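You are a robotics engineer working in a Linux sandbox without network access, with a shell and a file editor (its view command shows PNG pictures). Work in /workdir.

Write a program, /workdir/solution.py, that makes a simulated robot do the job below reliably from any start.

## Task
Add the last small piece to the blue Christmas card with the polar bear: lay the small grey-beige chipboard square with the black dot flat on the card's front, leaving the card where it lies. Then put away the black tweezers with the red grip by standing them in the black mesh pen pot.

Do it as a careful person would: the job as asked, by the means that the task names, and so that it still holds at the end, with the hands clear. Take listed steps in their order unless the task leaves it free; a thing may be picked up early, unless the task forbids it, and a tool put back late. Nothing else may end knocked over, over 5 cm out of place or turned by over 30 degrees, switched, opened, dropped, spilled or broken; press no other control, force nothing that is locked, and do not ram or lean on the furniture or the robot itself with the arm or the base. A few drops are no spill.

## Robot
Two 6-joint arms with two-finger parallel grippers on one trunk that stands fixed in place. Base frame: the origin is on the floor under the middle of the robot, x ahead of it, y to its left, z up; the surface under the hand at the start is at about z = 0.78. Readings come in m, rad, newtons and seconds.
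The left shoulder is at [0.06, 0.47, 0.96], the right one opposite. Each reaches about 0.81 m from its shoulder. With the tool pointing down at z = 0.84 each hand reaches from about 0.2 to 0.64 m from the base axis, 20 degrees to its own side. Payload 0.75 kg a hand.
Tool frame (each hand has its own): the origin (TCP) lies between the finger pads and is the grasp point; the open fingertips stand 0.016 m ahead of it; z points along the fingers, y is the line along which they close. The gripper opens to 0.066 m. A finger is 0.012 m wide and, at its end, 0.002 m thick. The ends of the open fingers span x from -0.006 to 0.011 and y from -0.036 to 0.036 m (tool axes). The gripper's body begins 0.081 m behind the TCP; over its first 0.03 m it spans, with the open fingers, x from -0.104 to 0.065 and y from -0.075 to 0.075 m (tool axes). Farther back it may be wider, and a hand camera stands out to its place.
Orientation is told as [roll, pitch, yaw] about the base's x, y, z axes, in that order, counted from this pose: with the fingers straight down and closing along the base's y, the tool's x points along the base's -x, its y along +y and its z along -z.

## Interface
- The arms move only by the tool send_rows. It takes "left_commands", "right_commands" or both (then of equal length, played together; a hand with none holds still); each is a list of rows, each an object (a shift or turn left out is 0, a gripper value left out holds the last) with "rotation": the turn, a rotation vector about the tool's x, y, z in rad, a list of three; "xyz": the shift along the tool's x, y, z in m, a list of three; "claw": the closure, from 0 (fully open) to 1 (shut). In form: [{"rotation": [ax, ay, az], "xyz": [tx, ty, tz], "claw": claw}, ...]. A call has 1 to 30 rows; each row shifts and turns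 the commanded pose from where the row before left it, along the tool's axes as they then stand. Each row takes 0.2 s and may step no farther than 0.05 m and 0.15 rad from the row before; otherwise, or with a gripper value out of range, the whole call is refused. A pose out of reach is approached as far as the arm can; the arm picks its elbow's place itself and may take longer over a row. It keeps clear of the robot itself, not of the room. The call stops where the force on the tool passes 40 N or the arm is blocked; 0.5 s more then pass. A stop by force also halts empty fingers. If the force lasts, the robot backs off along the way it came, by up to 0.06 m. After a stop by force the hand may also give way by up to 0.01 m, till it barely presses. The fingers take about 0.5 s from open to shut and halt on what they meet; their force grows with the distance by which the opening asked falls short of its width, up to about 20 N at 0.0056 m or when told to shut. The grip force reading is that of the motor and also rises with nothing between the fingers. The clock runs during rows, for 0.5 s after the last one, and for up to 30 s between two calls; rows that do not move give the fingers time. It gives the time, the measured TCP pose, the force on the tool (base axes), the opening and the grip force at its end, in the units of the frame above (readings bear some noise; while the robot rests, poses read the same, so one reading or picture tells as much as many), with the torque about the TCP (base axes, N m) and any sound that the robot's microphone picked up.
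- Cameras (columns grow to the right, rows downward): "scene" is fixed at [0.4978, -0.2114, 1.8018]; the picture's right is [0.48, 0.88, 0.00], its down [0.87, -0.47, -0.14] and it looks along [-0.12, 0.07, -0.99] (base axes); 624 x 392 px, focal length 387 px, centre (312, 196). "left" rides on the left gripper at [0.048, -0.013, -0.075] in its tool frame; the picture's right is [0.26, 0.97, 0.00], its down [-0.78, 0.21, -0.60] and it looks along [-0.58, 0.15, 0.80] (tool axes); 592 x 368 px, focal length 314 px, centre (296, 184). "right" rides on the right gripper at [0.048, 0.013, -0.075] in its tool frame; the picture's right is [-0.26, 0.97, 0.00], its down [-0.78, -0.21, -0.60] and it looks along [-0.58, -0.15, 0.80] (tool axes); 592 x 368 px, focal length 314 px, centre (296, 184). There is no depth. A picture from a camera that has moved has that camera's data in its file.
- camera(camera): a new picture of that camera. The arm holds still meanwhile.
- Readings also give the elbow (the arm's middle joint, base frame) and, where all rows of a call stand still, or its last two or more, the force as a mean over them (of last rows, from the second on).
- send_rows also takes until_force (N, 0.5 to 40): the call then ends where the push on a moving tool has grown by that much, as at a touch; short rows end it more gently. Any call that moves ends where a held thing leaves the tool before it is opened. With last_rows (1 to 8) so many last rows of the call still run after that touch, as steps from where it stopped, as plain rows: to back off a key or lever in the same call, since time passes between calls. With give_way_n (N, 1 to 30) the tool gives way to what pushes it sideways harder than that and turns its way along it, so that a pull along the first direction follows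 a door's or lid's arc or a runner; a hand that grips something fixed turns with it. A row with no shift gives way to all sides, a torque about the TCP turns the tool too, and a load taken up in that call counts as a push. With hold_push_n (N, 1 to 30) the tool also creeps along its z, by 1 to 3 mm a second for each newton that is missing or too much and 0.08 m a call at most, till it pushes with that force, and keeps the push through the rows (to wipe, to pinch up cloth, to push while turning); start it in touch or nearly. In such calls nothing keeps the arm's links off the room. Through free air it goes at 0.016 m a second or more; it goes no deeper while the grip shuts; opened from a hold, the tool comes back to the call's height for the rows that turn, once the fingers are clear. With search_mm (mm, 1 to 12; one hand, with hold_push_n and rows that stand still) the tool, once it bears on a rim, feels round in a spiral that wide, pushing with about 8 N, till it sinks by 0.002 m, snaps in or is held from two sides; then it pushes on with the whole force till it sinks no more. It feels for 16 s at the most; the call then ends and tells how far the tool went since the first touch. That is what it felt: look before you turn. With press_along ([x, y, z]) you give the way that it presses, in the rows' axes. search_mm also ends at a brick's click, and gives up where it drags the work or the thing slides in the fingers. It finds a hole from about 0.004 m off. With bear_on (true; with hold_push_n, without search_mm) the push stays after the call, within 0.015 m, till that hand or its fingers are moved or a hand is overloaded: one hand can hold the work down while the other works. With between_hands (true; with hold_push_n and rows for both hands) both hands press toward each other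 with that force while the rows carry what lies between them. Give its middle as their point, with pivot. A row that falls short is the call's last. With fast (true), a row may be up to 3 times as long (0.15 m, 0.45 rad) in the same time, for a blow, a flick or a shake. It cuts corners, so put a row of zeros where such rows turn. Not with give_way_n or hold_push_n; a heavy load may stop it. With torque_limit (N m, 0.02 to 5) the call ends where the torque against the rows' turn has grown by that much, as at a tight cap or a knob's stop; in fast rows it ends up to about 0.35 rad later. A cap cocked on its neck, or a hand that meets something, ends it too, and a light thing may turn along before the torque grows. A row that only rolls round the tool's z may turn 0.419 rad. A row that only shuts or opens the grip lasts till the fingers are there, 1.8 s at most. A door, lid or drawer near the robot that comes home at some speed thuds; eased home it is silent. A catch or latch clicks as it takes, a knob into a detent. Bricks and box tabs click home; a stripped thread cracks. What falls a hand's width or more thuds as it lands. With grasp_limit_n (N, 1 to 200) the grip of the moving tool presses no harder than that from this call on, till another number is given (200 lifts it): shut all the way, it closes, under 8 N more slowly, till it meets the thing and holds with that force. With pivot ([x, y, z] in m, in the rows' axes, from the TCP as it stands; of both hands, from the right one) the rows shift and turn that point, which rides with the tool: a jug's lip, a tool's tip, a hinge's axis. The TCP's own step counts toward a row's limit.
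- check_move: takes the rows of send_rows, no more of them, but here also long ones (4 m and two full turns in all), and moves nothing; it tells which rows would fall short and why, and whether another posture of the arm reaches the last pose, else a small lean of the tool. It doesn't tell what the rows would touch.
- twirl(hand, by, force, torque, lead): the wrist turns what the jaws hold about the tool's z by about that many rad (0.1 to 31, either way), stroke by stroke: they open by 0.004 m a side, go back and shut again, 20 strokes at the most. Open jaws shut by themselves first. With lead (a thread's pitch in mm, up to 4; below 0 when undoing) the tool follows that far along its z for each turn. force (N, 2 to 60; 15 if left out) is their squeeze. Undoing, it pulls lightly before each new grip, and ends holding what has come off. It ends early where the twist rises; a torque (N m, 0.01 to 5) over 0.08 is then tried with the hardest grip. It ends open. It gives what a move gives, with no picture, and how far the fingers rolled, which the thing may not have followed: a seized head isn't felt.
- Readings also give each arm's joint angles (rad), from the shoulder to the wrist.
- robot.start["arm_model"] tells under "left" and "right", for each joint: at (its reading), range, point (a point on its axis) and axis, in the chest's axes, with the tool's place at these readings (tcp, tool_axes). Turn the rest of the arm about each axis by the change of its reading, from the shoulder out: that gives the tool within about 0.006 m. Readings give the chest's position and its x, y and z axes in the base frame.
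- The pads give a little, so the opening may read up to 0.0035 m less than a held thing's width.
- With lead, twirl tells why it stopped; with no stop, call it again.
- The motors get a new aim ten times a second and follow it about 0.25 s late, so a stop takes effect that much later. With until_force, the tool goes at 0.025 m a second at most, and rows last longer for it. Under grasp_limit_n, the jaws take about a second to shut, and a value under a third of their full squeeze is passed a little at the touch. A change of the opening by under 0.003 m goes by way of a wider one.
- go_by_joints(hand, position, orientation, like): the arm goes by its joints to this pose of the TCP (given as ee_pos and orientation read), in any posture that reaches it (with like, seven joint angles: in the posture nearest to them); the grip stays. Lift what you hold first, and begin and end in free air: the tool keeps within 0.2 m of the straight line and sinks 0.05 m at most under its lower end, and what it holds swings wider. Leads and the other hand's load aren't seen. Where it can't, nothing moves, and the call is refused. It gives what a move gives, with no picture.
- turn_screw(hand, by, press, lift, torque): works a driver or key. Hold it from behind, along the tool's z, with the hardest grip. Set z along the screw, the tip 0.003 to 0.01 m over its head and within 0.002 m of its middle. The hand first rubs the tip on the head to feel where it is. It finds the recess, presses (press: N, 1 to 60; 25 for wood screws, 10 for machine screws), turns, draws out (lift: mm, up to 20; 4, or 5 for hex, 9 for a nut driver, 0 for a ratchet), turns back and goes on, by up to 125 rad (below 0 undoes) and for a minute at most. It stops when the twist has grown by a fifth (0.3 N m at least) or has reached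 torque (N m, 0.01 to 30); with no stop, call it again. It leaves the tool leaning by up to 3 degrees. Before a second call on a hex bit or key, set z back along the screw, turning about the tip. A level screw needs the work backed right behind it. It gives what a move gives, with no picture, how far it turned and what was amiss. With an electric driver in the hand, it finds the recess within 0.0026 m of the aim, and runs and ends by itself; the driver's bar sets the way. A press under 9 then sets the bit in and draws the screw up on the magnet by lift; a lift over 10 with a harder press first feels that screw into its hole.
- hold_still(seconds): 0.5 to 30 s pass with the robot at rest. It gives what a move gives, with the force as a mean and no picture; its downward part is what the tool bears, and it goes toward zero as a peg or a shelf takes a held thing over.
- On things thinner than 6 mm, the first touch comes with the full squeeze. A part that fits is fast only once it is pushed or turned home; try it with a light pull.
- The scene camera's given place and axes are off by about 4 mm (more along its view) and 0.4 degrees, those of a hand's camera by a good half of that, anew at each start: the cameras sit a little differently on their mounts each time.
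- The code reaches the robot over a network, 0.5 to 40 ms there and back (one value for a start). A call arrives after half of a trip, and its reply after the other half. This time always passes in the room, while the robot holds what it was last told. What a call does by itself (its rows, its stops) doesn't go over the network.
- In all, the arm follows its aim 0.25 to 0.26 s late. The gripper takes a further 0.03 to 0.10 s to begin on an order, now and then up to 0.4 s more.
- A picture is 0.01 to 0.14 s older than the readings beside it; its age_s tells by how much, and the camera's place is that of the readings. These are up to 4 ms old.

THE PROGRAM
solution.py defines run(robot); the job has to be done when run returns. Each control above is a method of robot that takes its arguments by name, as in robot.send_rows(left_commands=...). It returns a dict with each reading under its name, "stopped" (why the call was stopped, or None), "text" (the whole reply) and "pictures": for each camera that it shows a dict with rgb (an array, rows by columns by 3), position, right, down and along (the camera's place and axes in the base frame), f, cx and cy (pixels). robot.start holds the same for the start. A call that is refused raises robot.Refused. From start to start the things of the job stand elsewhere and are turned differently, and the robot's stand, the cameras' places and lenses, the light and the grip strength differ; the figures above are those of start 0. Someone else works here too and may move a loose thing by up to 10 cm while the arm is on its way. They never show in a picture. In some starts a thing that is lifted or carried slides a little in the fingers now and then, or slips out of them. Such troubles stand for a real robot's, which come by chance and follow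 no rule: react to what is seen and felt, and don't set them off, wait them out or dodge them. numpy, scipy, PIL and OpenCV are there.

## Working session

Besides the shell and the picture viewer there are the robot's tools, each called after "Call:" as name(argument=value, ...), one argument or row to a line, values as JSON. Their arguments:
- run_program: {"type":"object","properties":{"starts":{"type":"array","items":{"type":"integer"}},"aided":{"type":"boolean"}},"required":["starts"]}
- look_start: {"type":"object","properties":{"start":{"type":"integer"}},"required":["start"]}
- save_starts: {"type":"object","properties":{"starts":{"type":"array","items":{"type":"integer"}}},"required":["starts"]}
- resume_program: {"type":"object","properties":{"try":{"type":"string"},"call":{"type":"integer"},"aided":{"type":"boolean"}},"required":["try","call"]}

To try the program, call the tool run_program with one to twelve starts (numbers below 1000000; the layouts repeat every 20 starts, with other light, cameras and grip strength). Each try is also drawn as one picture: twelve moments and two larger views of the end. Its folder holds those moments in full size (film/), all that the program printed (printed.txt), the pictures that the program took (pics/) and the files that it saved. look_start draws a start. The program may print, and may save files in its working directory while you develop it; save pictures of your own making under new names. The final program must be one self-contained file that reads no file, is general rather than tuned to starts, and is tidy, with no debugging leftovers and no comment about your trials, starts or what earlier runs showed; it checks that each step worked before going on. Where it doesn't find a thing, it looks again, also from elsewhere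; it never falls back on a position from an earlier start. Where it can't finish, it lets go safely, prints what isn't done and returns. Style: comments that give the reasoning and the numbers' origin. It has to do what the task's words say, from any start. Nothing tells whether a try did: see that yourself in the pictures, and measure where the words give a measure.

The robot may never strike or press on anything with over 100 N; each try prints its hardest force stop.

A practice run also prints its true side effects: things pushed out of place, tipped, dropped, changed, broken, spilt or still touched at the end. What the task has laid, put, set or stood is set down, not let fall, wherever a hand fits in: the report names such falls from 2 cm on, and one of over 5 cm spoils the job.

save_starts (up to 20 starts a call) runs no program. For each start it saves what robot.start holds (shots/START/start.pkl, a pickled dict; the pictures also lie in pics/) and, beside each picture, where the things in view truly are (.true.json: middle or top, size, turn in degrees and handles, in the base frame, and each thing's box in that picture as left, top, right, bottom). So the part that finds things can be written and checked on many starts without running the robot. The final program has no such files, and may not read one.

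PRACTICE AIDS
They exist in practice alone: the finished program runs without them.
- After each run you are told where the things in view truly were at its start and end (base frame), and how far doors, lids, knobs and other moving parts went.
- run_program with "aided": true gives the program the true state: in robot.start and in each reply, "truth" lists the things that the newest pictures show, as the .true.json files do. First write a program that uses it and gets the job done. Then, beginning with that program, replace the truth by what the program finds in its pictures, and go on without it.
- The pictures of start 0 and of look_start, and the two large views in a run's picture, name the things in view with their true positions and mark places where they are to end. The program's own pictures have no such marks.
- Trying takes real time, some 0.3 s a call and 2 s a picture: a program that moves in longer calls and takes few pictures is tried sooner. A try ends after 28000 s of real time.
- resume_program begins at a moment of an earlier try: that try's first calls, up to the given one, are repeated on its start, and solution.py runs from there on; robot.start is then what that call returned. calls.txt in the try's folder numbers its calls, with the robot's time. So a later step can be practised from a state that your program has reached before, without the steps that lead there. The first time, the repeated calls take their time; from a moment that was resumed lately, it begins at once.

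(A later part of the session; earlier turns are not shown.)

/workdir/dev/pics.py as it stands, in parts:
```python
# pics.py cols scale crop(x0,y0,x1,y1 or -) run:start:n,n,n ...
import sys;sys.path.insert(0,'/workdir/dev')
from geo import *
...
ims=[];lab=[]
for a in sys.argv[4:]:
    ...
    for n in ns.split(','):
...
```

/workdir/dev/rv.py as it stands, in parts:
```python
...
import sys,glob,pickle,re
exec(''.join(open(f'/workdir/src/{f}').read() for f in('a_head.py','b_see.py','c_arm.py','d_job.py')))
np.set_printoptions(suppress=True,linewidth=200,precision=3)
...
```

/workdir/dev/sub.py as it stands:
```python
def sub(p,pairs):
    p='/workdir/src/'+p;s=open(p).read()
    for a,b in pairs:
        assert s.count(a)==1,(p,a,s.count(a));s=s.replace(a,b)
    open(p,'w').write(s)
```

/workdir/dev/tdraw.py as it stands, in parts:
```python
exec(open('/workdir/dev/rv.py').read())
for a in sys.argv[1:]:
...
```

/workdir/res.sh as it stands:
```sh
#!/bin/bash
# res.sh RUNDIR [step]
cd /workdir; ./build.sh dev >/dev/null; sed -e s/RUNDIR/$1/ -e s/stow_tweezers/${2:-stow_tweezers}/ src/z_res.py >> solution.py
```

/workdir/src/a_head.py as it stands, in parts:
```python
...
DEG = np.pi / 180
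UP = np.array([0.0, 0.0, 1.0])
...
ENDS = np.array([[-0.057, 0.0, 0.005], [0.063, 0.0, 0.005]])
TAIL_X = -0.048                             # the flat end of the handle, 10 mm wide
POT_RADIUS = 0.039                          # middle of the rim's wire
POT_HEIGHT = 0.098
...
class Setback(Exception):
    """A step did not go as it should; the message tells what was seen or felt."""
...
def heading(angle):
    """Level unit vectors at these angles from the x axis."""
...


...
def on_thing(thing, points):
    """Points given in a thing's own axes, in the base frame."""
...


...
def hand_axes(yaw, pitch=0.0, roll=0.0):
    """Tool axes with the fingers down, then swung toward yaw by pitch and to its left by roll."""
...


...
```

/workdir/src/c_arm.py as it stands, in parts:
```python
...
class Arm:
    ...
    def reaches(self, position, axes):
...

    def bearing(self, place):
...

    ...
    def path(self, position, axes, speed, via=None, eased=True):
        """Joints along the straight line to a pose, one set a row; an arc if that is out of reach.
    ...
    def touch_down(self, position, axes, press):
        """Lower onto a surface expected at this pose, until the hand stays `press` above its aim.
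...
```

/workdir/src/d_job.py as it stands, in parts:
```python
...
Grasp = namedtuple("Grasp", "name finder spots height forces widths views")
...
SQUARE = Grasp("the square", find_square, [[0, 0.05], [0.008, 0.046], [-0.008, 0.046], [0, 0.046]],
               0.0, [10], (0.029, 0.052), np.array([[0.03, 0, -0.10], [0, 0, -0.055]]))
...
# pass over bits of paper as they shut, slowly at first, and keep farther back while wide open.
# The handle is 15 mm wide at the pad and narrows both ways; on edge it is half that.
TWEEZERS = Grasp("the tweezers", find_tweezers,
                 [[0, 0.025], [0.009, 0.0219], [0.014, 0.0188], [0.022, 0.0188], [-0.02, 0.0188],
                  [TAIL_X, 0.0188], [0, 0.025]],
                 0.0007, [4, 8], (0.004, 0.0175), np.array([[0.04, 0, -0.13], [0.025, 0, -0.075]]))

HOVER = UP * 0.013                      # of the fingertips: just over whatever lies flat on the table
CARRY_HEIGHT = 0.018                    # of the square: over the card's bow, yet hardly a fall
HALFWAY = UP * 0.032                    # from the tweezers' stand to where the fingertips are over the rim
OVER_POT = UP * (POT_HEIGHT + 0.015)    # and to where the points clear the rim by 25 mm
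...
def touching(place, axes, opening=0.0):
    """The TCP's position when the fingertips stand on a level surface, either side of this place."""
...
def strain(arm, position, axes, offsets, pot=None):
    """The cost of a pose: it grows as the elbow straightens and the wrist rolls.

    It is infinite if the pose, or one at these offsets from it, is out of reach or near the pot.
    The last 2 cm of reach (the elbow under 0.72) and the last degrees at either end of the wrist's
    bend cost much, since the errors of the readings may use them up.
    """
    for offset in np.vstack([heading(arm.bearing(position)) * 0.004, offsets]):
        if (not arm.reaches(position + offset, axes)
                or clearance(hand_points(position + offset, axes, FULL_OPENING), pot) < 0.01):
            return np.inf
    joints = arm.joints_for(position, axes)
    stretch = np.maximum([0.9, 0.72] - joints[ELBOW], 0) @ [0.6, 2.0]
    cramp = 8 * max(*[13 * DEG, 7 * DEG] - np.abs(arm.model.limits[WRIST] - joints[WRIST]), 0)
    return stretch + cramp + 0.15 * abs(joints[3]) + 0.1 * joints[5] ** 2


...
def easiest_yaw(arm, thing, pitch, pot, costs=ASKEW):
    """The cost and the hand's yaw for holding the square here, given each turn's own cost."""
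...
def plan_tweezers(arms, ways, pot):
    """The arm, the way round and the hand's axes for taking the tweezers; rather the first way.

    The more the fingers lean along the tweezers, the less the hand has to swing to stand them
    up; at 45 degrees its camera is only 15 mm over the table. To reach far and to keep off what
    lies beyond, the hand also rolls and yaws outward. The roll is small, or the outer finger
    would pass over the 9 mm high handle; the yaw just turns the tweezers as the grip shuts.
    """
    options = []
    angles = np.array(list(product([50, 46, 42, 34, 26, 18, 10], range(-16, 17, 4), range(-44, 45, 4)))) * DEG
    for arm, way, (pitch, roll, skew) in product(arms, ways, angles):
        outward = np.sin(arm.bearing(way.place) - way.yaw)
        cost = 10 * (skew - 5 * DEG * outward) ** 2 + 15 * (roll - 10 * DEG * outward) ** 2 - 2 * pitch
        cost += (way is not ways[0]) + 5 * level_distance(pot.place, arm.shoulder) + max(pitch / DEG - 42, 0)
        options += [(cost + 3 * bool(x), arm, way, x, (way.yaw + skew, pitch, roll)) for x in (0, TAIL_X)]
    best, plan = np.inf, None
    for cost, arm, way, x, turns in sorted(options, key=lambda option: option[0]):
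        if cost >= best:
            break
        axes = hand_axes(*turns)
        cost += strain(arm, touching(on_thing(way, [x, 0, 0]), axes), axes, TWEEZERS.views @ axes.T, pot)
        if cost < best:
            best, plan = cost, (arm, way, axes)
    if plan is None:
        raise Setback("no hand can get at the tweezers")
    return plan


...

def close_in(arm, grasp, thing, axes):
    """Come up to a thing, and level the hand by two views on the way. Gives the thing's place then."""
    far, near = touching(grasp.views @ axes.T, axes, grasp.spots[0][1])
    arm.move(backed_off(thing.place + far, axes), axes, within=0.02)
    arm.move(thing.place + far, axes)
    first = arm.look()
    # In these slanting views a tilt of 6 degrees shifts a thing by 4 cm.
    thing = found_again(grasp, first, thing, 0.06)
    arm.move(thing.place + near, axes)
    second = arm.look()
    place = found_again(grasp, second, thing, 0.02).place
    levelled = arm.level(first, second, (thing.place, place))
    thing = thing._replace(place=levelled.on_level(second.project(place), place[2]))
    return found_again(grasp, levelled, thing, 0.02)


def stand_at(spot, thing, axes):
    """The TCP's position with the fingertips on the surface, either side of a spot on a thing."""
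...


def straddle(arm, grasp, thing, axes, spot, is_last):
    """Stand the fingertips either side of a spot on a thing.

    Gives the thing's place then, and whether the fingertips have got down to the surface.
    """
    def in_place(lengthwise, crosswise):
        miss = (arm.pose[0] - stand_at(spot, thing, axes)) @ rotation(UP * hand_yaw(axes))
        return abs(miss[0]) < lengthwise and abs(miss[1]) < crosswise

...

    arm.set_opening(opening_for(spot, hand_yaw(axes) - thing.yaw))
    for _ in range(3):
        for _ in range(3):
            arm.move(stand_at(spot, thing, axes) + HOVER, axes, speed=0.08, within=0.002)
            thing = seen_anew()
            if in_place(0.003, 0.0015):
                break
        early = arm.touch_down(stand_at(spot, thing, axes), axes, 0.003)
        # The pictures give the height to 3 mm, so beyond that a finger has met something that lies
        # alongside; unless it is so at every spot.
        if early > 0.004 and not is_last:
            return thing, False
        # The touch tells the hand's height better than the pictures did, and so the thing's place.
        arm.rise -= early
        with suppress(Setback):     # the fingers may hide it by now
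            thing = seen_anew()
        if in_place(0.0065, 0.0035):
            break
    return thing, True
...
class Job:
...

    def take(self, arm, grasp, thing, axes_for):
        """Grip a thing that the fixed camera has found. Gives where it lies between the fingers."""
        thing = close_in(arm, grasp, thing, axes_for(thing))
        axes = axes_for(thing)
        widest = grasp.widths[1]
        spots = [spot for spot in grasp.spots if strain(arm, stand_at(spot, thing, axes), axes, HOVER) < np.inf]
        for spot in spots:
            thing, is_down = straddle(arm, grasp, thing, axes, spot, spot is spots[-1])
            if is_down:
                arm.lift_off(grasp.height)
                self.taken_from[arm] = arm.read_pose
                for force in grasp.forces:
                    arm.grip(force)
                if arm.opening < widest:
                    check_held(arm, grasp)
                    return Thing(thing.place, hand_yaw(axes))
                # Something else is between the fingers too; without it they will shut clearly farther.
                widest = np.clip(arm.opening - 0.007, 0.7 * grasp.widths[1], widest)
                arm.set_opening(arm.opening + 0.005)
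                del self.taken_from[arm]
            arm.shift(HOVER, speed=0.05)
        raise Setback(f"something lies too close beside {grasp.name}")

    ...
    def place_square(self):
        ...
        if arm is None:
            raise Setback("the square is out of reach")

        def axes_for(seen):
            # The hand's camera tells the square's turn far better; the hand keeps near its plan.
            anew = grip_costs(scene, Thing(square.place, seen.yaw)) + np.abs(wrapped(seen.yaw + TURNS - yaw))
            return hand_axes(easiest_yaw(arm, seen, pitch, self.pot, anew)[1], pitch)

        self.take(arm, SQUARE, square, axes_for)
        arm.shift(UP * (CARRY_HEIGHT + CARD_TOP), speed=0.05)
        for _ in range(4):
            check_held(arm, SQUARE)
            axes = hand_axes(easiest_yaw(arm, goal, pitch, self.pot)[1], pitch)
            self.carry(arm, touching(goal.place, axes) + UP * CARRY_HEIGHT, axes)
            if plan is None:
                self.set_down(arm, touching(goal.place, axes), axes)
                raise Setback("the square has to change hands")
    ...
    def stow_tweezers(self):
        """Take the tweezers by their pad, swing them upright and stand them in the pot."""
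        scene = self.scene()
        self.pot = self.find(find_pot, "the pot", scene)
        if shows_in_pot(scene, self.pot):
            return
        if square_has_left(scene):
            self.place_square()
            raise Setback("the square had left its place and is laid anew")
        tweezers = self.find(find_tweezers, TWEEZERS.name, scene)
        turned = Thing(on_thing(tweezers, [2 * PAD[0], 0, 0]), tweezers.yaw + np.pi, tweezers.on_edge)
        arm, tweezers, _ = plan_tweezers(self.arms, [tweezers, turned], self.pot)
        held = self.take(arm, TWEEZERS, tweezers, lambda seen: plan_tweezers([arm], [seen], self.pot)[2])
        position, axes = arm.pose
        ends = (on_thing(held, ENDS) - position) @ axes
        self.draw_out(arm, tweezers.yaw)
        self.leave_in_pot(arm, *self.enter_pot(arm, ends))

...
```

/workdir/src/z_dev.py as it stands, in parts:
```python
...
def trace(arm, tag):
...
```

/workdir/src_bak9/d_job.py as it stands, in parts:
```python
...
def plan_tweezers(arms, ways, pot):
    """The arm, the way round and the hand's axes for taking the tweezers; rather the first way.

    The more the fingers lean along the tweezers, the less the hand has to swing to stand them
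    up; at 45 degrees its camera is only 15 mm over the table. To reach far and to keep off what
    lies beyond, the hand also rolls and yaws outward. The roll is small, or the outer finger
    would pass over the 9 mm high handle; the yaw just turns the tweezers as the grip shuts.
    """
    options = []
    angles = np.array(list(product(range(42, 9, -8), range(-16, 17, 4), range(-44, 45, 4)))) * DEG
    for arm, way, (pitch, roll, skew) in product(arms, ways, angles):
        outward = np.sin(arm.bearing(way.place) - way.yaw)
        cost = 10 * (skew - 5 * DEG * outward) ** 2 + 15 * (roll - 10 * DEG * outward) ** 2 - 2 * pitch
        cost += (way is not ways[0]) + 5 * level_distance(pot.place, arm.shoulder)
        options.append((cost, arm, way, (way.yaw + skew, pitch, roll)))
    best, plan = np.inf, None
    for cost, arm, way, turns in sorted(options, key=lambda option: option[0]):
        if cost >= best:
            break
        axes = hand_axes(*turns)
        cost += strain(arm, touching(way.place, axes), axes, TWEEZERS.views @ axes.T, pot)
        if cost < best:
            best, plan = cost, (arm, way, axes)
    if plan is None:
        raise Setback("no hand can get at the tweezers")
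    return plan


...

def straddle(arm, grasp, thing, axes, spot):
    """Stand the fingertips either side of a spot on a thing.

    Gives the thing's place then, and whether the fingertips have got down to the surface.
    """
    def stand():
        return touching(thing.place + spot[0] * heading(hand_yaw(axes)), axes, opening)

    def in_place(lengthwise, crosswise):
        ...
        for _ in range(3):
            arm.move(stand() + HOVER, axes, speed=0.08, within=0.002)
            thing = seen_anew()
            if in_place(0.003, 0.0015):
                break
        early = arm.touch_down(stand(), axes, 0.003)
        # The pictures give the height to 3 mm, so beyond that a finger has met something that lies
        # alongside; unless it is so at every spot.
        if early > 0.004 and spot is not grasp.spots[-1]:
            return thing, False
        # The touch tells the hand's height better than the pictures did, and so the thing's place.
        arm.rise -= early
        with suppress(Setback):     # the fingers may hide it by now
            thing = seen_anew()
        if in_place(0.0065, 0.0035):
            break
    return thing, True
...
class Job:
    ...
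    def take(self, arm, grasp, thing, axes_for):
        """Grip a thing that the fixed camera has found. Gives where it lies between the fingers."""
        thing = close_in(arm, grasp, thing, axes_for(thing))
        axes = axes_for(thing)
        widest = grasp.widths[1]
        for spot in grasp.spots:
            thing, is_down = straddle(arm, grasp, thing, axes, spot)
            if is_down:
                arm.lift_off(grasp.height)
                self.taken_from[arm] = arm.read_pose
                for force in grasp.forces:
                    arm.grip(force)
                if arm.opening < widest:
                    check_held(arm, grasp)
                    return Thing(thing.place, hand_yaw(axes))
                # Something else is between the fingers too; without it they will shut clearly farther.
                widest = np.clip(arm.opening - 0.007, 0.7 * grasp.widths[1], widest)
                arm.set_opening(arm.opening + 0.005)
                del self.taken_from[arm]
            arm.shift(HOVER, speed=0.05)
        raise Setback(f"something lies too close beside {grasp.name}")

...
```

```bash
cd /workdir; grep -v "find_pot\|shows_in\|find_square\|find_card\|0.2499\|0.93  \]\|look" runs/051_start170/trace.txt | sed 's/deg \[[^]]*\]//' | cut -c1-130 | head -48
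```

```text
chipboar[0.391, 0.079, 0.785] y128.0 t0 tweezers[0.706, -0.049, 0.79] y-94.0 t0 pen pot[0.428, -0.351, 0.829] y-8.0 t0
    find_tweezers [705.1 -51.3 786. ] y82.0
#3(1) t103.8 r move to [ 0.6129 -0.1413  0.8676] err [-2.2  0.6 -0.6]  F [-17.3, -7.9, 2.4] w65.9/0.1  
    find_tweezers [677.1 -63.1 786. ] y88.0
#5(1) t105.3 r move to [ 0.6204 -0.1171  0.8412] err [ 0.7 -0.2  0.6]  F [-16.5, -9.7, 4.8] w65.9/0.0  
    find_tweezers [674.1 -66.1 786. ] y88.0
#6(0) t105.3 r level twist [ 2.8 -0.5 -3.1] rise 7.9 w65.9/0.0  
    find_tweezers [705.4 -41.4 786. ] y80.0
Setback: no hand can get at the tweezers
    find_tweezers [705.1 -51.  786. ] y82.0
#11(1) t130.8 r move to [ 0.6129 -0.141   0.8676] err [-0.6 -1.  -1.4]  F [-16.5, -7.5, 4.9] w65.9/0.1  
    find_tweezers [675.9 -65.1 786. ] y88.0
#13(1) t132.4 r move to [ 0.6191 -0.1191  0.8412] err [ 0.7 -0.9  0.2]  F [-15.9, -9.1, 5.7] w65.9/0.0  
    find_tweezers [673.5 -66.3 786. ] y90.0
#14(0) t132.4 r level twist [ 2.7 -0.6 -2.3] rise 6.5 w65.9/0.0  
    find_tweezers [701.3 -43.  786. ] y82.0
#15(1) t136.3 r set_opening  w28.9/0.2  
#19(4) t147.7 r move to [ 0.6868 -0.0934  0.8217] err [-1.9 -1.4 -5.2]  F [-1.4, -0.2, -2.2] w28.9/0.1  
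    find_tweezers [700.7 -60.4 786. ] y64.0
#24(4) t156.9 r move to [ 0.6862 -0.1108  0.8217] err [0.4 0.5 0.6]  F [-1.0, 1.5, -1.4] w28.9/0.0  
    find_tweezers None
Setback: the hand does not see the tweezers at the same place as before
#28(1) t168.1 r set_opening  w65.9/0.1  
    find_tweezers [705.  -50.8 786. ] y82.0
#31(1) t182.8 r move to [ 0.6128 -0.1409  0.8676] err [-1.2  0.2 -1.7]  F [-14.9, -8.2, 5.2] w65.9/0.1  
    find_tweezers [676.6 -64.5 786. ] y88.0
#33(1) t184.3 r move to [ 0.6199 -0.1186  0.8412] err [-0.5 -1.  -0.7]  F [-15.3, -8.0, 6.1] w65.9/0.0  
    find_tweezers [674.  -65.8 786. ] y90.0
#34(0) t184.3 r level twist [ 2.9 -0.4 -3. ] rise 7.3 w65.9/0.0  
    find_tweezers [704.5 -41.4 786. ] y80.0
Setback: no hand can get at the tweezers
    find_tweezers [705.1 -51.2 786. ] y82.0
#39(1) t210.2 r move to [ 0.6129 -0.1412  0.8676] err [-2.1 -0.7 -2.7]  F [-15.2, -8.3, 5.3] w65.9/0.1  
    find_tweezers [676.5 -64.2 786. ] y88.0
#41(1) t211.8 r move to [ 0.6198 -0.1182  0.8412] err [-1.7 -0.3 -1.3]  F [-15.9, -8.9, 6.2] w65.9/0.0  
    find_tweezers [672.6 -66.9 786. ] y90.0
#42(0) t211.8 r level twist [ 2.6 -0.4 -2.6] rise 7.5 w65.9/0.0  
    find_tweezers [702.7 -42.7 786. ] y82.0
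#43(1) t215.7 r set_opening  w31.1/0.1  
#47(4) t227.2 r move to [ 0.6881 -0.0925  0.822 ] err [ 1.9  0.  -0.2]  F [-15.6, -6.3, -2.1] w31.1/0.0  
    find_tweezers None
Setback: the hand does not see the tweezers at the same place as before
#51(1) t238.4 r set_opening  w65.9/0.0  
    find_tweezers [705.2 -51.1 786. ] y82.0
#54(1) t252.9 r move to [ 0.613  -0.1412  0.8676] err [-0.5  0.7 -3.9]  F [-16.2, -8.1, 4.5] w65.9/0.0  
    find_tweezers [675.8 -65.3 786. ] y88.0
#56(1) t254.4 r move to [ 0.6191 -0.1193  0.8412] err [-1.3 -0.2 -2.2]  F [-15.7, -9.2, 6.0] w65.9/0.0  
    find_tweezers [672.9 -66.4 786. ] y90.0
```

```bash
cd /workdir; cat > /tmp/e.py <<'E'
import sys;sys.path.insert(0,'/workdir/dev')
from sub import sub
sub('d_job.py',[
("[50, 46, 42, 34, 26, 18, 10]","range(42, 9, -8)"),
(" + max(pitch / DEG - 42, 0)",""),
("cost + 3 * bool(x)","cost + 1.2 * bool(x)"),
("spot, is_last):","spot):"),
("and not is_last:","and spot is not grasp.spots[-1]:"),
('''        spots = [spot for spot in grasp.spots if strain(arm, stand_at(spot, thing, axes), axes, HOVER) < np.inf]
        for spot in spots:
            thing, is_down = straddle(arm, grasp, thing, axes, spot, spot is spots[-1])
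''','''        for spot in grasp.spots:
            if strain(arm, stand_at(spot, thing, axes), axes, HOVER, self.pot) == np.inf:
                continue
            thing, is_down = straddle(arm, grasp, thing, axes, spot)
'''),
('''        early = arm.touch_down(stand_at''','''        if not arm.reaches(stand_at(spot, thing, axes) - PRESSING, axes):
            return thing, False
        early = arm.touch_down(stand_at'''),
("heading(arm.bearing(position)) * 0.004, offsets","heading(arm.bearing(position)) * 0.003 - PRESSING, offsets"),
("CARRY_HEIGHT = 0.018 ","PRESSING = UP * 0.007                   # how far under a surface the hand aims in order to feel it\nCARRY_HEIGHT = 0.018 "),
("strain(arm, touching(on_thing(way, [x, 0, 0]), axes), axes,","strain(arm, stand_at(spot, way, axes), axes,"),
("for cost, arm, way, x, turns in sorted","for cost, arm, way, spot, turns in sorted"),
("        options += [(cost + 1.2 * bool(x), arm, way, x, (way.yaw + skew, pitch, roll)) for x in (0, TAIL_X)]\n",
 "        for spot, extra in ((AT_PAD, 0.0), (AT_TAIL, 1.2)):\n            options.append((cost + extra, arm, way, spot, (way.yaw + skew, pitch, roll)))\n"),
('''# The handle is 15 mm wide at the pad and narrows both ways; on edge it is half that.
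TWEEZERS = Grasp("the tweezers", find_tweezers,
                 [[0, 0.025], [0.009, 0.0219], [0.014, 0.0188], [0.022, 0.0188], [-0.02, 0.0188],
                  [TAIL_X, 0.0188], [0, 0.025]],
''','''# The handle is 15 mm wide at the pad, narrows both ways and ends in a flat tail of 8 mm.
AT_PAD, AT_TAIL = [0, 0.025], [-0.048, 0.0188]
TWEEZERS = Grasp("the tweezers", find_tweezers,
                 [AT_PAD, [0.009, 0.0219], [0.014, 0.0188], AT_TAIL, [-0.02, 0.0188], [0.022, 0.0188], AT_PAD[:]],
'''),
('''    would pass over the 9 mm high handle; the yaw just turns the tweezers as the grip shuts.
''','''    would pass over the 9 mm high handle; the yaw just turns the tweezers as the grip shuts.
    Where the pad is hard to get at, the plan is made for the tail.
'''),
('raise Setback(f"something lies too close beside {grasp.name}")','raise Setback(f"the fingers find no free spot to take {grasp.name} by")'),
])
sub('a_head.py',[("TAIL_X = -0.048                             # the flat end of the handle, 10 mm wide\n","")])
E
python3 /tmp/e.py; ./res.sh 048_start174; ls runs | grep -E "start(156|105)$"; grep -n "Setback" -A5 runs/038_start156/trace.txt | cut -c1-170 | head -24
```

```text
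019_start105
020_start105
021_start105
022_start105
023_start105
024_start105
026_start105
027_start105
028_start105
038_start156
043_start156
044_start156
045_start105
82:Setback: stopped in row 13 (right hand): the held thing left the tool; the commanded pose is now the measured one
83-#73(1) t122.3 r set_opening  w0.0/12.2  
84-#73(1) t122.3 r grip  w0.0/12.2  
85-#74(1) t123.4 r set_opening  w20.0/0.0  
86-#77(3) t129.0 r move to [ 0.656  -0.2122  0.848 ] err [-1.  -1.4 -2.9] deg [-0.2  0.1 -0.4] F [-12.1, -4.7, 2.2] w20.0/0.1  
87-#78(1) t130.8 r set_opening  w32.0/0.1  
--
122:Setback: the fingers are 20 mm apart and do not hold the tweezers
123-#106(1) t182.3 r set_opening  w19.8/8.8  
124-#106(1) t182.3 r grip  w19.8/8.8  
125-#107(1) t183.7 r move to [ 0.6489 -0.1803  0.8262] err [0.2 0.6 2.2] deg [ 0.2 -0.2  0. ] F [3.4, 1.4, -8.7] w19.6/8.7  tweezers[0.659, -0.167, 0.814] y-99.0 t97
126-#108(1) t186.2 r move to [ 0.6489 -0.1803  0.8152] err [0.1 0.6 0.2] deg [-0.  -0.2  0.2] F [2.8, 0.1, 5.3] w19.6/8.8  tweezers[0.658, -0.167, 0.801] y-99.0 t98
127-#110(2) t188.9 r touch_down to [ 0.6489 -0.1803  0.8082] err [ 0.   1.1 -0.1] deg [ 0.4  0.3 -0. ] F [-16.8, -4.4, 2.6] w19.6/8.4  tweezers[0.658, -0.166, 0.794] y-99
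```

Call:
resume_program(
  try="048_start174",
  call=47,
  aided=true,
)

```text
start 174: the program ran to its end; ended at 544 s after 222 calls; force stops 0; side effects: none; picture: runs/052_start174/film.png
truly, at the start (base frame, m): chipboard square middle [0.381, 0.2, 0.781], turned 156.0 degrees; tweezers middle [0.688, -0.189, 0.791], turned -99.0 degrees; pen pot middle [0.363, -0.388, 0.829], turned -135.0 degrees; ribbon bow middle [0.369, 0.043, 0.786], turned to -0.0 degrees (shut -4.0, open 60.0); ribbon bow middle [0.356, 0.071, 0.783], turned to -4.5 degrees (shut -9.0, open 60.0); card front middle [0.371, 0.012, 0.782], turned to -0.0 degrees (shut 0.0, open 172.0); wax pick middle [0.587, 0.013, 0.79], turned 99.0 degrees; pointed paper snowflake middle [0.608, -0.33, 0.786], turned -82.0 degrees
truly, at the end (base frame, m): chipboard square middle [0.386, 0.006, 0.785], turned 95.0 degrees; tweezers middle [0.708, -0.102, 0.794], turned -126.0 degrees; pen pot middle [0.363, -0.388, 0.829], turned -135.0 degrees; card offcut middle [0.525, 0.594, 0.784], turned -95.0 degrees; card offcut middle [0.525, 0.618, 0.784], turned -91.0 degrees; scrap tray middle [0.525, 0.63, 0.792], turned -90.0 degrees; card offcut middle [0.525, 0.642, 0.784], turned -87.0 degrees; card offcut middle [0.525, 0.666, 0.784], turned -83.0 degrees
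truly, parts that move: ribbon bow turns from -4 (shut) to 60 (open) degrees: -0 at the start, -0 to -0 on the way, -0 at the end; ribbon bow turns from -9 (shut) to 60 (open) degrees: -4.5 at the start, -4.5 to -4.5 on the way, -4.5 at the end; card front turns from 0 (shut) to 172 (open) degrees: -0 at the start, -0 to -0 on the way, -0 at the end; tweezer grip turns from 0 (shut) to 4 (open) degrees: -0 at the start, -0 to -0 on the way, -0 at the end; sequin box lid turns from 0 (shut) to 150 (open) degrees: -0 at the start, -0 to -0 on the way, -0 at the end; ribbon bow turns from -4 (shut) to 60 (open) degrees: -4 at the start, -4 to -4 on the way, -4 at the end; ribbon bow turns from -4 (shut) to 60 (open) degrees: -4 at the start, -4 to -4 on the way, -4 at the end; ribbon bow turns from -9 (shut) to 60 (open) degrees: -4.5 at the start, -4.5 to -4.5 on the way, -4.5 at the end
Setback: the hand does not see the tweezers at the same place as before
Setback: the hand does not see the tweezers at the same place as before
Setback: the hand does not see the tweezers at the same place as before
Setback: stopped in row 5 (right hand): the held thing left the tool; the commanded pose is now the measured one
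Setback: the right hand cannot reach [ 0.697 -0.1    0.822]
Setback: the fingers are 2 mm apart and do not hold the tweezers
Setback: the hand does not see the tweezers at the same place as before
Setback: the hand does not see the tweezers at the same place as before
```

```bash
cd /workdir; grep -v "find_pot\|shows_in\|find_square\|find_card\|0.2499\|0.93  \]\|look\| grip " runs/052_start174/trace.txt | sed -e 's/deg \[[^]]*\]//' -e 's/F \[[^]]*\]//' | cut -c1-150 | head -100
```

```text
chipboar[0.386, 0.006, 0.785] y95.0 t1 pen pot[0.363, -0.388, 0.829] y-135.0 t0
    find_tweezers [697.2 -98.9 786. ] y82.0
#3(1) t98.5 r move to [ 0.6387 -0.2067  0.8763] err [-0.3  0.4  0.7]   w65.9/0.1  
    find_tweezers [ 690.9 -117.2  786. ] y80.0
#5(1) t100.0 r move to [ 0.6547 -0.1821  0.8461] err [-0.5 -0.9 -1. ]   w65.9/0.0  
    find_tweezers [ 690.6 -117.5  786. ] y80.0
#6(0) t100.0 r level twist [ 0.3  0.5 -1.1] rise 2.9 w65.9/0.0  
    find_tweezers [ 695.  -112.1  786. ] y78.0
#7(1) t102.3 r set_opening  w31.8/0.0  
#9(2) t110.6 r move to [ 0.6885 -0.1135  0.8226] err [0.3 0.9 0.2]   w31.8/0.0  
    find_tweezers [ 697.2 -106.   786. ] y78.0
#12(2) t115.4 r move to [ 0.6907 -0.1073  0.8226] err [-1.6  0.5 -0.7]   w31.8/0.1  
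    find_tweezers [ 696.3 -106.2  786. ] y78.0
#15(2) t120.2 r touch_down to [ 0.6898 -0.1076  0.8096] err [2.2 1.  5.5]   w31.8/0.1  
#16(1) t122.8 r move to [ 0.692  -0.1066  0.8281] err [-0.5  0.7 -1. ]   w31.8/0.0  
#17(1) t123.9 r set_opening  w25.9/0.0  
#21(4) t133.2 r move to [ 0.6798 -0.1546  0.8218] err [ 1.7 -1.1  1.4]   w25.9/0.0  
    find_tweezers None
Setback: the hand does not see the tweezers at the same place as before
#25(1) t142.0 r set_opening  w65.9/0.0  
    find_tweezers [697.2 -99.1 786. ] y82.0
#28(1) t152.6 r move to [ 0.6387 -0.2068  0.8763] err [-1.4 -0.6 -2.1]   w65.9/0.1  
    find_tweezers [ 691.  -116.9  786. ] y80.0
#30(1) t154.3 r move to [ 0.6549 -0.1818  0.8461] err [-0.7 -0.5 -0.6]   w65.9/0.1  
    find_tweezers [ 690.9 -117.1  786. ] y80.0
#31(0) t154.3 r level twist [-0.3 -0.1 -0.1] rise 2.1 w65.9/0.1  
    find_tweezers [ 693.1 -114.   786. ] y80.0
#32(1) t156.7 r set_opening  w31.1/0.1  
#34(2) t164.4 r move to [ 0.6867 -0.116   0.8224] err [0.6 0.2 0.2]   w31.1/0.0  
    find_tweezers [ 694.9 -107.8  786. ] y80.0
#39(4) t172.7 r move to [ 0.6886 -0.1099  0.8224] err [ 3.7  2.1 10.4]   w31.1/0.1  
    find_tweezers [ 695.2 -107.9  786. ] y90.0
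#44(4) t179.8 r move to [ 0.6889 -0.11    0.8224] err [1.2 0.4 2.6]   w31.1/0.1  
    find_tweezers [ 695.2 -108.   786. ] y80.0
#46(1) t181.4 r move to [ 0.6901 -0.1096  0.838 ] err [1.6 1.3 1.9]   w31.1/0.1  
#47(1) t182.6 r set_opening  w25.2/0.1  
#48(1) t188.7 r move to [ 0.6805 -0.1574  0.8216] err [-1.1 -0.3  1.1]   w25.2/0.0  
    find_tweezers [ 697.6 -113.   786. ] y86.0
#52(3) t193.7 r move to [ 0.683  -0.1623  0.8216] err [-0.7 -0.3 -0.8]   w25.2/0.0  
    find_tweezers [ 698.5 -116.2  786. ] y74.0
#54(1) t195.2 r move to [ 0.6838 -0.1655  0.8216] err [ 0.2 -0.3 -0.6]   w25.2/0.1  
    find_tweezers None
Setback: the hand does not see the tweezers at the same place as before
#58(1) t205.0 r set_opening  w65.9/0.2  
    find_tweezers [697.3 -99.  786. ] y82.0
#61(1) t215.8 r move to [ 0.6388 -0.2068  0.8763] err [-1.4 -0.6 -0.1]   w65.9/0.1  
    find_tweezers [ 690.8 -117.1  786. ] y80.0
#63(1) t217.3 r move to [ 0.6547 -0.182   0.8461] err [-0.9  1.4 -0.1]   w65.9/0.1  
    find_tweezers [ 690.9 -117.2  786. ] y80.0
#64(0) t217.3 r level twist [-0.   0.2 -0.6] rise 3.2 w65.9/0.1  
    find_tweezers [ 694.8 -111.9  786. ] y80.0
#65(1) t219.9 r set_opening  w31.8/0.1  
#68(3) t230.0 r move to [ 0.6884 -0.1135  0.8226] err [ 1.1  0.8 -0.3]   w31.8/0.0  
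    find_tweezers [ 696.8 -105.5  786. ] y78.0
#70(1) t232.8 r move to [ 0.6904 -0.1071  0.8226] err [-0.8 -0.7 -0.1]   w31.8/0.0  
    find_tweezers [ 697.1 -105.7  786. ] y78.0
#72(1) t234.4 r move to [ 0.6896 -0.1078  0.8356] err [-1.2  1.6 -1. ]   w31.8/0.1  
#73(1) t235.6 r set_opening  w25.9/0.1  
#76(3) t245.6 r move to [ 0.6823 -0.1546  0.8218] err [-0.9  1.5 -0.8]   w25.9/0.0  
    find_tweezers [ 701.  -110.2  786. ] y84.0
#80(3) t252.2 r move to [ 0.6862 -0.1591  0.8218] err [0.8 0.2 0.7]   w25.9/0.0  
    find_tweezers None
Setback: the hand does not see the tweezers at the same place as before
#84(1) t262.0 r set_opening  w65.9/0.0  
    find_tweezers [697.3 -99.  786. ] y82.0
#87(1) t272.9 r move to [ 0.6387 -0.2067  0.8763] err [-0.3  0.  -1.5]   w65.9/0.1  
    find_tweezers [ 690.5 -117.6  786. ] y80.0
#89(1) t274.4 r move to [ 0.6544 -0.1825  0.8461] err [-0.9  0.5 -1.1]   w65.9/0.1  
    find_tweezers [ 690.8 -116.9  786. ] y80.0
#90(0) t274.4 r level twist [ 0.6  0.3 -0.3] rise 2.6 w65.9/0.1  
    find_tweezers [ 694.6 -110.1  786. ] y80.0
#91(1) t277.0 r set_opening  w31.8/0.1  
#96(5) t290.1 r move to [ 0.6881 -0.1117  0.8226] err [1.6 1.4 5.2]   w31.8/0.0  
    find_tweezers [ 695.8 -106.4  786. ] y78.0
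#99(2) t295.4 r touch_down to [ 0.6894 -0.108   0.8096] err [1.6 1.3 3.6]   w31.8/0.0  
    find_tweezers [ 689.6 -113.4  786. ] y78.0
#104(4) t304.5 r move to [ 0.6831 -0.115   0.8226] err [1.6 0.3 2.6]   w31.8/0.0  
    find_tweezers [ 691.2 -111.3  786. ] y78.0
#108(3) t311.9 r touch_down to [ 0.6848 -0.1129  0.8096] err [-0.8  1.1 -1.5]   w31.8/0.0  
    find_tweezers [ 692.1 -111.   786. ] y78.0
#112(1) t315.9 r set_opening  w11.8/6.1  tweezers[0.7, -0.1, 0.791] y-122.0 t3
#113(1) t316.9 r set_opening  w11.8/5.8  
#114(1) t317.8 r set_opening  w11.8/5.9  
#115(1) t319.1 r move to [ 0.6864 -0.1113  0.8295] err [0.8 1.4 3.4]   w0.0/0.1 ! tweezers[0.703, -0.1, 0.79] y-118.0 t0
Setback: stopped in row 5 (right hand): the held thing left the tool; the commanded pose is now the measured one
#116(1) t320.1 r set_opening  w0.0/0.0  
#117(1) t321.6 r set_opening  w20.0/0.1  
#121(4) t329.1 r move to [ 0.6876 -0.1101  0.8358] err [-0.6 -0.2 -1.6]   w20.0/0.0  
#122(1) t330.2 r set_opening  w31.8/0.0  
#125(3) t336.4 r move to [ 0.6871 -0.1096  0.86  ] err [-0.4  0.2  2.3]   w31.8/0.0  
#128(1) t346.3 r set_opening  w65.9/0.1  
    find_tweezers [700.9 -95.5 786. ] y58.0
#131(1) t356.6 r move to [ 0.6247 -0.19    0.876 ] err [ 0.4 -0.5 -0.8]   w65.9/0.1  
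    find_tweezers [ 694.6 -110.3  786. ] y56.0
#133(1) t358.3 r move to [ 0.6483 -0.1673  0.8453] err [-1.2  1.1  0. ]   w65.9/0.1  
    find_tweezers [ 694.5 -110.   786. ] y56.0
#134(0) t358.3 r level twist [-0.4  0.4 -0. ] rise 3.3 w65.9/0.1  
    find_tweezers [ 698.2 -106.   786. ] y56.0
#135(1) t363.5 r set_opening  w30.0/0.0  
#139(4) t376.0 r move to [ 0.6915 -0.1062  0.822 ] err [0.2 0.8 1.2]   w27.8/0.0  
```

```bash
cd /workdir; python3 dev/pics.py 3 0.85 - 52:174:13,22,49,55,109 50:174:32 >/dev/null
```

```text
(no output)
```

View /tmp/a.png

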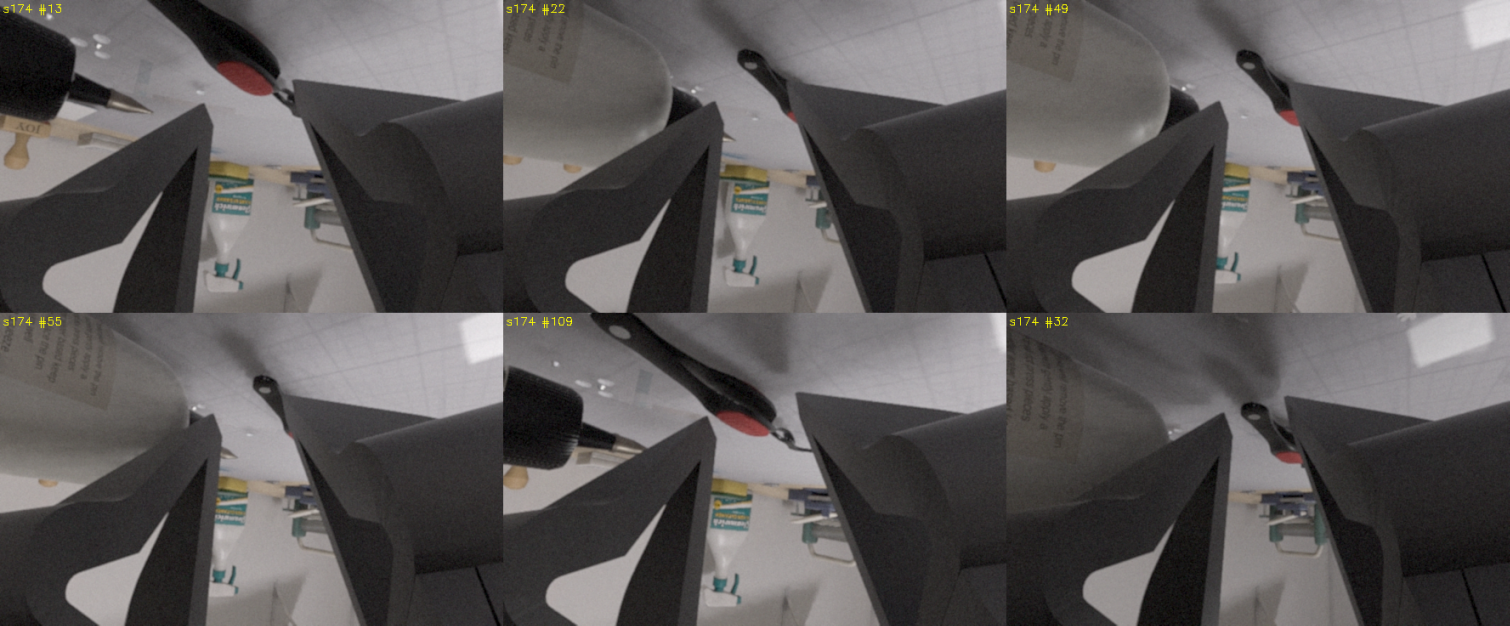

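```bash
cd /workdir; cat > /tmp/e.py <<'E'
import sys;sys.path.insert(0,'/workdir/dev')
from sub import sub
sub('d_job.py',[
('''            if strain(arm, stand_at(spot, thing, axes), axes, HOVER, self.pot) == np.inf:
                continue
''',''),
('''        if not arm.reaches(stand_at(spot, thing, axes) - PRESSING, axes):
            return thing, False
''',''),
("heading(arm.bearing(position)) * 0.003 - PRESSING, offsets","heading(arm.bearing(position)) * 0.004, offsets"),
("PRESSING = UP * 0.007                   # how far under a surface the hand aims in order to feel it\n",""),
("strain(arm, stand_at(spot, way, axes), axes, TWEEZERS.views","strain(arm, stand_at(grasp.spots[0], way, axes), axes, grasp.views"),
("for cost, arm, way, spot, turns in sorted","for cost, arm, way, grasp, turns in sorted"),
("        for spot, extra in ((AT_PAD, 0.0), (AT_TAIL, 1.2)):\n            options.append((cost + extra, arm, way, spot, (way.yaw + skew, pitch, roll)))\n",
 "        for grasp, extra in ((TWEEZERS, 0.0), (BY_TAIL, 0.7)):\n            options.append((cost + extra, arm, way, grasp, (way.yaw + skew, pitch, roll)))\n"),
("best, plan = cost, (arm, way, axes)","best, plan = cost, (arm, way, grasp, axes)"),
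('"""The arm, the way round and the hand\'s axes for taking the tweezers; rather the first way.','"""The arm, the way round, the grasp and the hand\'s axes for the tweezers; rather the first way.'),
('''# The handle is 15 mm wide at the pad, narrows both ways and ends in a flat tail of 8 mm.
AT_PAD, AT_TAIL = [0, 0.025], [-0.048, 0.0188]
TWEEZERS = Grasp("the tweezers", find_tweezers,
                 [AT_PAD, [0.009, 0.0219], [0.014, 0.0188], AT_TAIL, [-0.02, 0.0188], [0.022, 0.0188], AT_PAD[:]],
''','''# The handle is 15 mm wide at the pad and narrows both ways; on edge it is half that.
TWEEZERS = Grasp("the tweezers", find_tweezers,
                 [[0, 0.025], [0.009, 0.0219], [0.014, 0.0188], [0.022, 0.0188], [-0.02, 0.0188], [0, 0.025]],
'''),
('''[0.025, 0, -0.075]]))
''','''[0.025, 0, -0.075]]))
# Where the pad is hard to get at, the handle's 8 mm wide tail will do. The fingers then open
# wider, so as not to hide the pad that the hand steers by.
BY_TAIL = TWEEZERS._replace(spots=[[-0.047, 0.038], [-0.042, 0.034]])
'''),
("    Where the pad is hard to get at, the plan is made for the tail.\n",""),
('raise Setback(f"the fingers find no free spot to take {grasp.name} by")','raise Setback(f"something lies too close beside {grasp.name}")'),
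("def close_in(arm, grasp, thing, axes):","def close_in(arm, thing, grasp, axes):"),
("def straddle(arm, grasp, thing, axes, spot):","def straddle(arm, thing, grasp, axes, spot):"),
("straddle(arm, grasp, thing, axes, spot)\n","straddle(arm, thing, grasp, axes, spot)\n"),
("def take(self, arm, grasp, thing, axes_for):","def take(self, arm, thing, grasp_for):"),
('''        thing = close_in(arm, grasp, thing, axes_for(thing))
        axes = axes_for(thing)
''','''        thing = close_in(arm, thing, *grasp_for(thing))
        grasp, axes = grasp_for(thing)
'''),
("        def axes_for(seen):","        def grasp_for(seen):"),
("            return hand_axes(easiest_yaw(arm, seen","            return SQUARE, hand_axes(easiest_yaw(arm, seen"),
("self.take(arm, SQUARE, square, axes_for)","self.take(arm, square, grasp_for)"),
("self.take(arm, TWEEZERS, tweezers, lambda seen: plan_tweezers([arm], [seen], self.pot)[2])","self.take(arm, tweezers, lambda seen: plan_tweezers([arm], [seen], self.pot)[2:])"),
])
E
python3 /tmp/e.py; ./res.sh 048_start174
```

```text
(no output)
```

Call:
resume_program(
  try="048_start174",
  call=47,
  aided=true,
)

```text
start 174: the program ran to its end; ended at 88 s after 1 calls; force stops 0; side effects: none; picture: runs/053_start174/film.png
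truly, at the start (base frame, m): chipboard square middle [0.381, 0.2, 0.781], turned 156.0 degrees; tweezers middle [0.688, -0.189, 0.791], turned -99.0 degrees; pen pot middle [0.363, -0.388, 0.829], turned -135.0 degrees; ribbon bow middle [0.369, 0.043, 0.786], turned to -0.0 degrees (shut -4.0, open 60.0); ribbon bow middle [0.356, 0.071, 0.783], turned to -4.5 degrees (shut -9.0, open 60.0); card front middle [0.371, 0.012, 0.782], turned to -0.0 degrees (shut 0.0, open 172.0); wax pick middle [0.587, 0.013, 0.79], turned 99.0 degrees; pointed paper snowflake middle [0.608, -0.33, 0.786], turned -82.0 degrees
truly, at the end (base frame, m): chipboard square middle [0.386, 0.006, 0.785], turned 95.0 degrees; pen pot middle [0.363, -0.388, 0.829], turned -135.0 degrees; card offcut middle [0.525, 0.594, 0.784], turned -95.0 degrees; card offcut middle [0.525, 0.618, 0.784], turned -91.0 degrees; scrap tray middle [0.525, 0.63, 0.792], turned -90.0 degrees; card offcut middle [0.525, 0.642, 0.784], turned -87.0 degrees; card offcut middle [0.525, 0.666, 0.784], turned -83.0 degrees
truly, parts that move: ribbon bow turns from -4 (shut) to 60 (open) degrees: -0 at the start, -0 to -0 on the way, -0 at the end; ribbon bow turns from -9 (shut) to 60 (open) degrees: -4.5 at the start, -4.5 to -4.5 on the way, -4.5 at the end; card front turns from 0 (shut) to 172 (open) degrees: -0 at the start, -0 to -0 on the way, -0 at the end
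Trace ack (most recent call last):
  File "solution.py", line 1459, in run
    try: _run(spy); spy.camera(camera="scene"); print("# end", _truth(LOG[-1]["r"]))
         ~~~~^^^^^
  File "solution.py", line 1468, in _run
    job.attempt(job.stow_tweezers)
    ~~~~~~~~~~~^^^^^^^^^^^^^^^^^^^
  File "solution.py", line 1370, in attempt
    step()
    ~~~~^^
  File "solution.py", line 1359, in stow_tweezers
    arm, tweezers, _ = plan_tweezers(self.arms, [tweezers, turned], self.pot)
    ^^^^^^^^^^^^^^^^
ValueError: too many values to unpack (expected 3)
```

```bash
cd /workdir; cat > dev/tr.sh <<'E'
grep -v "find_pot\|shows_in\|find_square\|find_card\|0.2499\|0.93  \]\|look\| grip " /workdir/runs/$1/trace.txt | sed -e 's/deg \[[^]]*\]//' -e 's/F \[[^]]*\]//' | cut -c1-150
E
sh dev/tr.sh 053_start174 | head -50
```

```text
chipboar[0.386, 0.006, 0.785] y95.0 t1 pen pot[0.363, -0.388, 0.829] y-135.0 t0
    find_tweezers [697.2 -98.9 786. ] y82.0
Trace ack (most recent call last):
  File "solution.py", line 1459, in run
    try: _run(spy); spy.camera(camera="scene"); print("# end", _truth(LOG[-1]["r"]))
         ~~~~^^^^^
  File "solution.py", line 1468, in _run
    job.attempt(job.stow_tweezers)
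    ~~~~~~~~~~~^^^^^^^^^^^^^^^^^^^
  File "solution.py", line 1370, in attempt
    step()
    ~~~~^^
  File "solution.py", line 1359, in stow_tweezers
    arm, tweezers, _ = plan_tweezers(self.arms, [tweezers, turned], self.pot)
    ^^^^^^^^^^^^^^^^
ValueError: too many values to unpack (expected 3)
```

```bash
cd /workdir; sed -i 's/arm, tweezers, _ = plan_tweezers(self.arms, \[tweezers, turned\], self.pot)/arm, tweezers = plan_tweezers(self.arms, [tweezers, turned], self.pot)[:2]/' src/d_job.py; ./res.sh 048_start174
```

```text
(no output)
```

Call:
resume_program(
  try="048_start174",
  call=47,
  aided=true,
)

```text
start 174: the program ran to its end; ended at 628 s after 279 calls; force stops 0; side effects: none; picture: runs/054_start174/film.png
truly, at the start (base frame, m): chipboard square middle [0.381, 0.2, 0.781], turned 156.0 degrees; tweezers middle [0.688, -0.189, 0.791], turned -99.0 degrees; pen pot middle [0.363, -0.388, 0.829], turned -135.0 degrees; ribbon bow middle [0.369, 0.043, 0.786], turned to -0.0 degrees (shut -4.0, open 60.0); ribbon bow middle [0.356, 0.071, 0.783], turned to -4.5 degrees (shut -9.0, open 60.0); card front middle [0.371, 0.012, 0.782], turned to -0.0 degrees (shut 0.0, open 172.0); wax pick middle [0.587, 0.013, 0.79], turned 99.0 degrees; pointed paper snowflake middle [0.608, -0.33, 0.786], turned -82.0 degrees
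truly, at the end (base frame, m): chipboard square middle [0.386, 0.006, 0.785], turned 95.0 degrees; tweezers middle [0.719, -0.108, 0.794], turned -103.0 degrees; pen pot middle [0.363, -0.388, 0.829], turned -135.0 degrees; card offcut middle [0.525, 0.594, 0.784], turned -95.0 degrees; card offcut middle [0.525, 0.618, 0.784], turned -91.0 degrees; scrap tray middle [0.525, 0.63, 0.792], turned -90.0 degrees; card offcut middle [0.525, 0.642, 0.784], turned -87.0 degrees; card offcut middle [0.525, 0.666, 0.784], turned -83.0 degrees
truly, parts that move: ribbon bow turns from -4 (shut) to 60 (open) degrees: -0 at the start, -0 to -0 on the way, -0 at the end; ribbon bow turns from -9 (shut) to 60 (open) degrees: -4.5 at the start, -4.5 to -4.5 on the way, -4.5 at the end; card front turns from 0 (shut) to 172 (open) degrees: -0 at the start, -0 to -0 on the way, -0 at the end; tweezer grip turns from 0 (shut) to 4 (open) degrees: -0 at the start, -0 to -0 on the way, -0 at the end; sequin box lid turns from 0 (shut) to 150 (open) degrees: -0 at the start, -0 to -0 on the way, -0 at the end; ribbon bow turns from -4 (shut) to 60 (open) degrees: -4 at the start, -4 to -4 on the way, -4 at the end; ribbon bow turns from -4 (shut) to 60 (open) degrees: -4 at the start, -4 to -4 on the way, -4 at the end; ribbon bow turns from -9 (shut) to 60 (open) degrees: -4.5 at the start, -4.5 to -4.5 on the way, -4.5 at the end
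Setback: the fingers are 0 mm apart and do not hold the tweezers
Setback: the right hand cannot reach [ 0.69  -0.109  0.805]
Setback: the fingers are 2 mm apart and do not hold the tweezers
Setback: stopped in row 2 (right hand): the held thing left the tool; the commanded pose is now the measured one
Setback: the fingers are 2 mm apart and do not hold the tweezers
Setback: the fingers are 0 mm apart and do not hold the tweezers
Setback: stopped in row 2 (right hand): the held thing left the tool; the commanded pose is now the measured one
Setback: the right hand cannot reach [ 0.712 -0.15   0.807]
```

```bash
cd /workdir; sh dev/tr.sh 054_start174 | head -50
```

```text
chipboar[0.386, 0.006, 0.785] y95.0 t1 pen pot[0.363, -0.388, 0.829] y-135.0 t0
    find_tweezers [697.2 -98.9 786. ] y82.0
#3(1) t98.6 r move to [ 0.6387 -0.2067  0.8776] err [-0.1 -1.1  0.3]   w65.9/0.1  
#5(1) t100.1 r move to [ 0.6548 -0.1825  0.8475] err [ 0.1 -0.7 -0.6]   w65.9/0.0  
#6(0) t100.1 r level twist [ 0.8 -0.  -1. ] rise 2.3 w65.9/0.0  
#7(1) t102.5 r set_opening  w41.1/0.0  
#11(4) t112.8 r move to [ 0.6812 -0.1597  0.8226] err [-0.4 -0.8 -2.1]   w41.1/0.3  
#16(4) t120.8 r move to [ 0.682  -0.1569  0.8226] err [ 0.1  0.4 -2.7]   w41.1/0.0  
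#19(2) t125.2 r touch_down to [ 0.6826 -0.1564  0.8096] err [1.  0.3 0.9]   w41.1/0.1  
#24(1) t130.7 r set_opening  w0.0/0.0  
#25(1) t131.6 r set_opening  w0.0/0.0  
#26(1) t132.5 r set_opening  w0.0/0.1  
Setback: the fingers are 0 mm apart and do not hold the tweezers
#27(1) t133.4 r set_opening  w0.0/0.0  
#28(1) t134.9 r set_opening  w20.0/0.1  
#29(1) t137.0 r move to [ 0.6862 -0.1547  0.8169] err [-1.8 -0.8 -1. ]   w20.0/0.1  
#30(1) t139.0 r set_opening  w31.8/0.2  
#33(3) t144.7 r move to [ 0.6843 -0.1555  0.8409] err [-0.3 -0.4  0. ]   w31.8/0.2  
#36(1) t154.5 r set_opening  w65.9/0.0  
    find_tweezers [697.2 -99.  786. ] y82.0
#39(1) t165.1 r move to [ 0.6387 -0.2068  0.8776] err [-1.1  0.9 -3. ]   w65.9/0.1  
#41(1) t166.6 r move to [ 0.6547 -0.1822  0.8475] err [-1.1  0.3  1.1]   w65.9/0.0  
#42(0) t166.6 r level twist [-0.4 -0.1  0.5] rise 2.5 w65.9/0.0  
#43(1) t171.5 r set_opening  w31.8/0.0  
#45(2) t178.8 r move to [ 0.6865 -0.1149  0.8224] err [-0.  0.  1.]   w30.3/0.1  
    find_tweezers [ 695.5 -107.6  786. ] y80.0
#50(4) t186.0 r move to [ 0.6892 -0.1097  0.8224] err [0.9 1.3 3. ]   w30.3/0.1  
    find_tweezers [ 695.9 -107.1  786. ] y80.0
#51(0) t186.0 r touch_down to [ 0.6896 -0.1091  0.8094] err [ 0.5  0.7 16. ]   w30.3/0.1 ! 
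Setback: the right hand cannot reach [ 0.69  -0.109  0.805]
#54(1) t196.7 r set_opening  w65.5/0.0  
    find_tweezers [697.2 -99.  786. ] y82.0
#57(1) t206.3 r move to [ 0.6387 -0.2068  0.8776] err [-0.5 -1.1  0.5]   w65.5/0.0  
#59(1) t207.8 r move to [ 0.6548 -0.182   0.8475] err [-1.4  0.6  0.1]   w65.5/0.0  
#60(0) t207.8 r level twist [ 0.1  0.7 -1. ] rise 3.5 w65.5/0.0  
#61(1) t211.1 r set_opening  w41.4/0.1  
#65(4) t220.6 r move to [ 0.6822 -0.1608  0.8226] err [-0.5  1.2  1.9]   w41.4/0.1  
#67(1) t223.3 r move to [ 0.6837 -0.1568  0.8226] err [-0.6  0.   0.6]   w41.4/0.1  
#70(2) t228.1 r touch_down to [ 0.684  -0.1559  0.8096] err [1.6 1.1 2.3]   w41.8/0.1  
#74(3) t234.6 r move to [ 0.681  -0.1635  0.8226] err [ 1.4 -0.2  0. ]   w41.4/0.0  
#76(1) t236.9 r move to [ 0.6811 -0.1627  0.8226] err [1.  1.  0.5]   w41.4/0.0  
#79(2) t240.1 r touch_down to [ 0.6806 -0.1637  0.8096] err [-0.4  0.8 -0.4]   w41.8/0.7  
#85(1) t246.9 r set_opening  w2.2/5.5  tweezers[0.705, -0.105, 0.794] y-107.0 t78
#86(1) t247.8 r set_opening  w2.2/5.6  
#87(1) t248.7 r set_opening  w2.2/5.4  
Setback: the fingers are 2 mm apart and do not hold the tweezers
#88(1) t249.7 r set_opening  w1.9/9.0  tweezers[0.704, -0.106, 0.794] y-107.0 t78
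#89(1) t251.2 r set_opening  w20.0/0.1  tweezers[0.707, -0.106, 0.794] y-109.0 t90
#90(1) t253.3 r move to [ 0.683  -0.1627  0.8125] err [0.2 0.  2.7]   w20.0/0.1  
#91(1) t254.8 r set_opening  w31.8/0.0  
```

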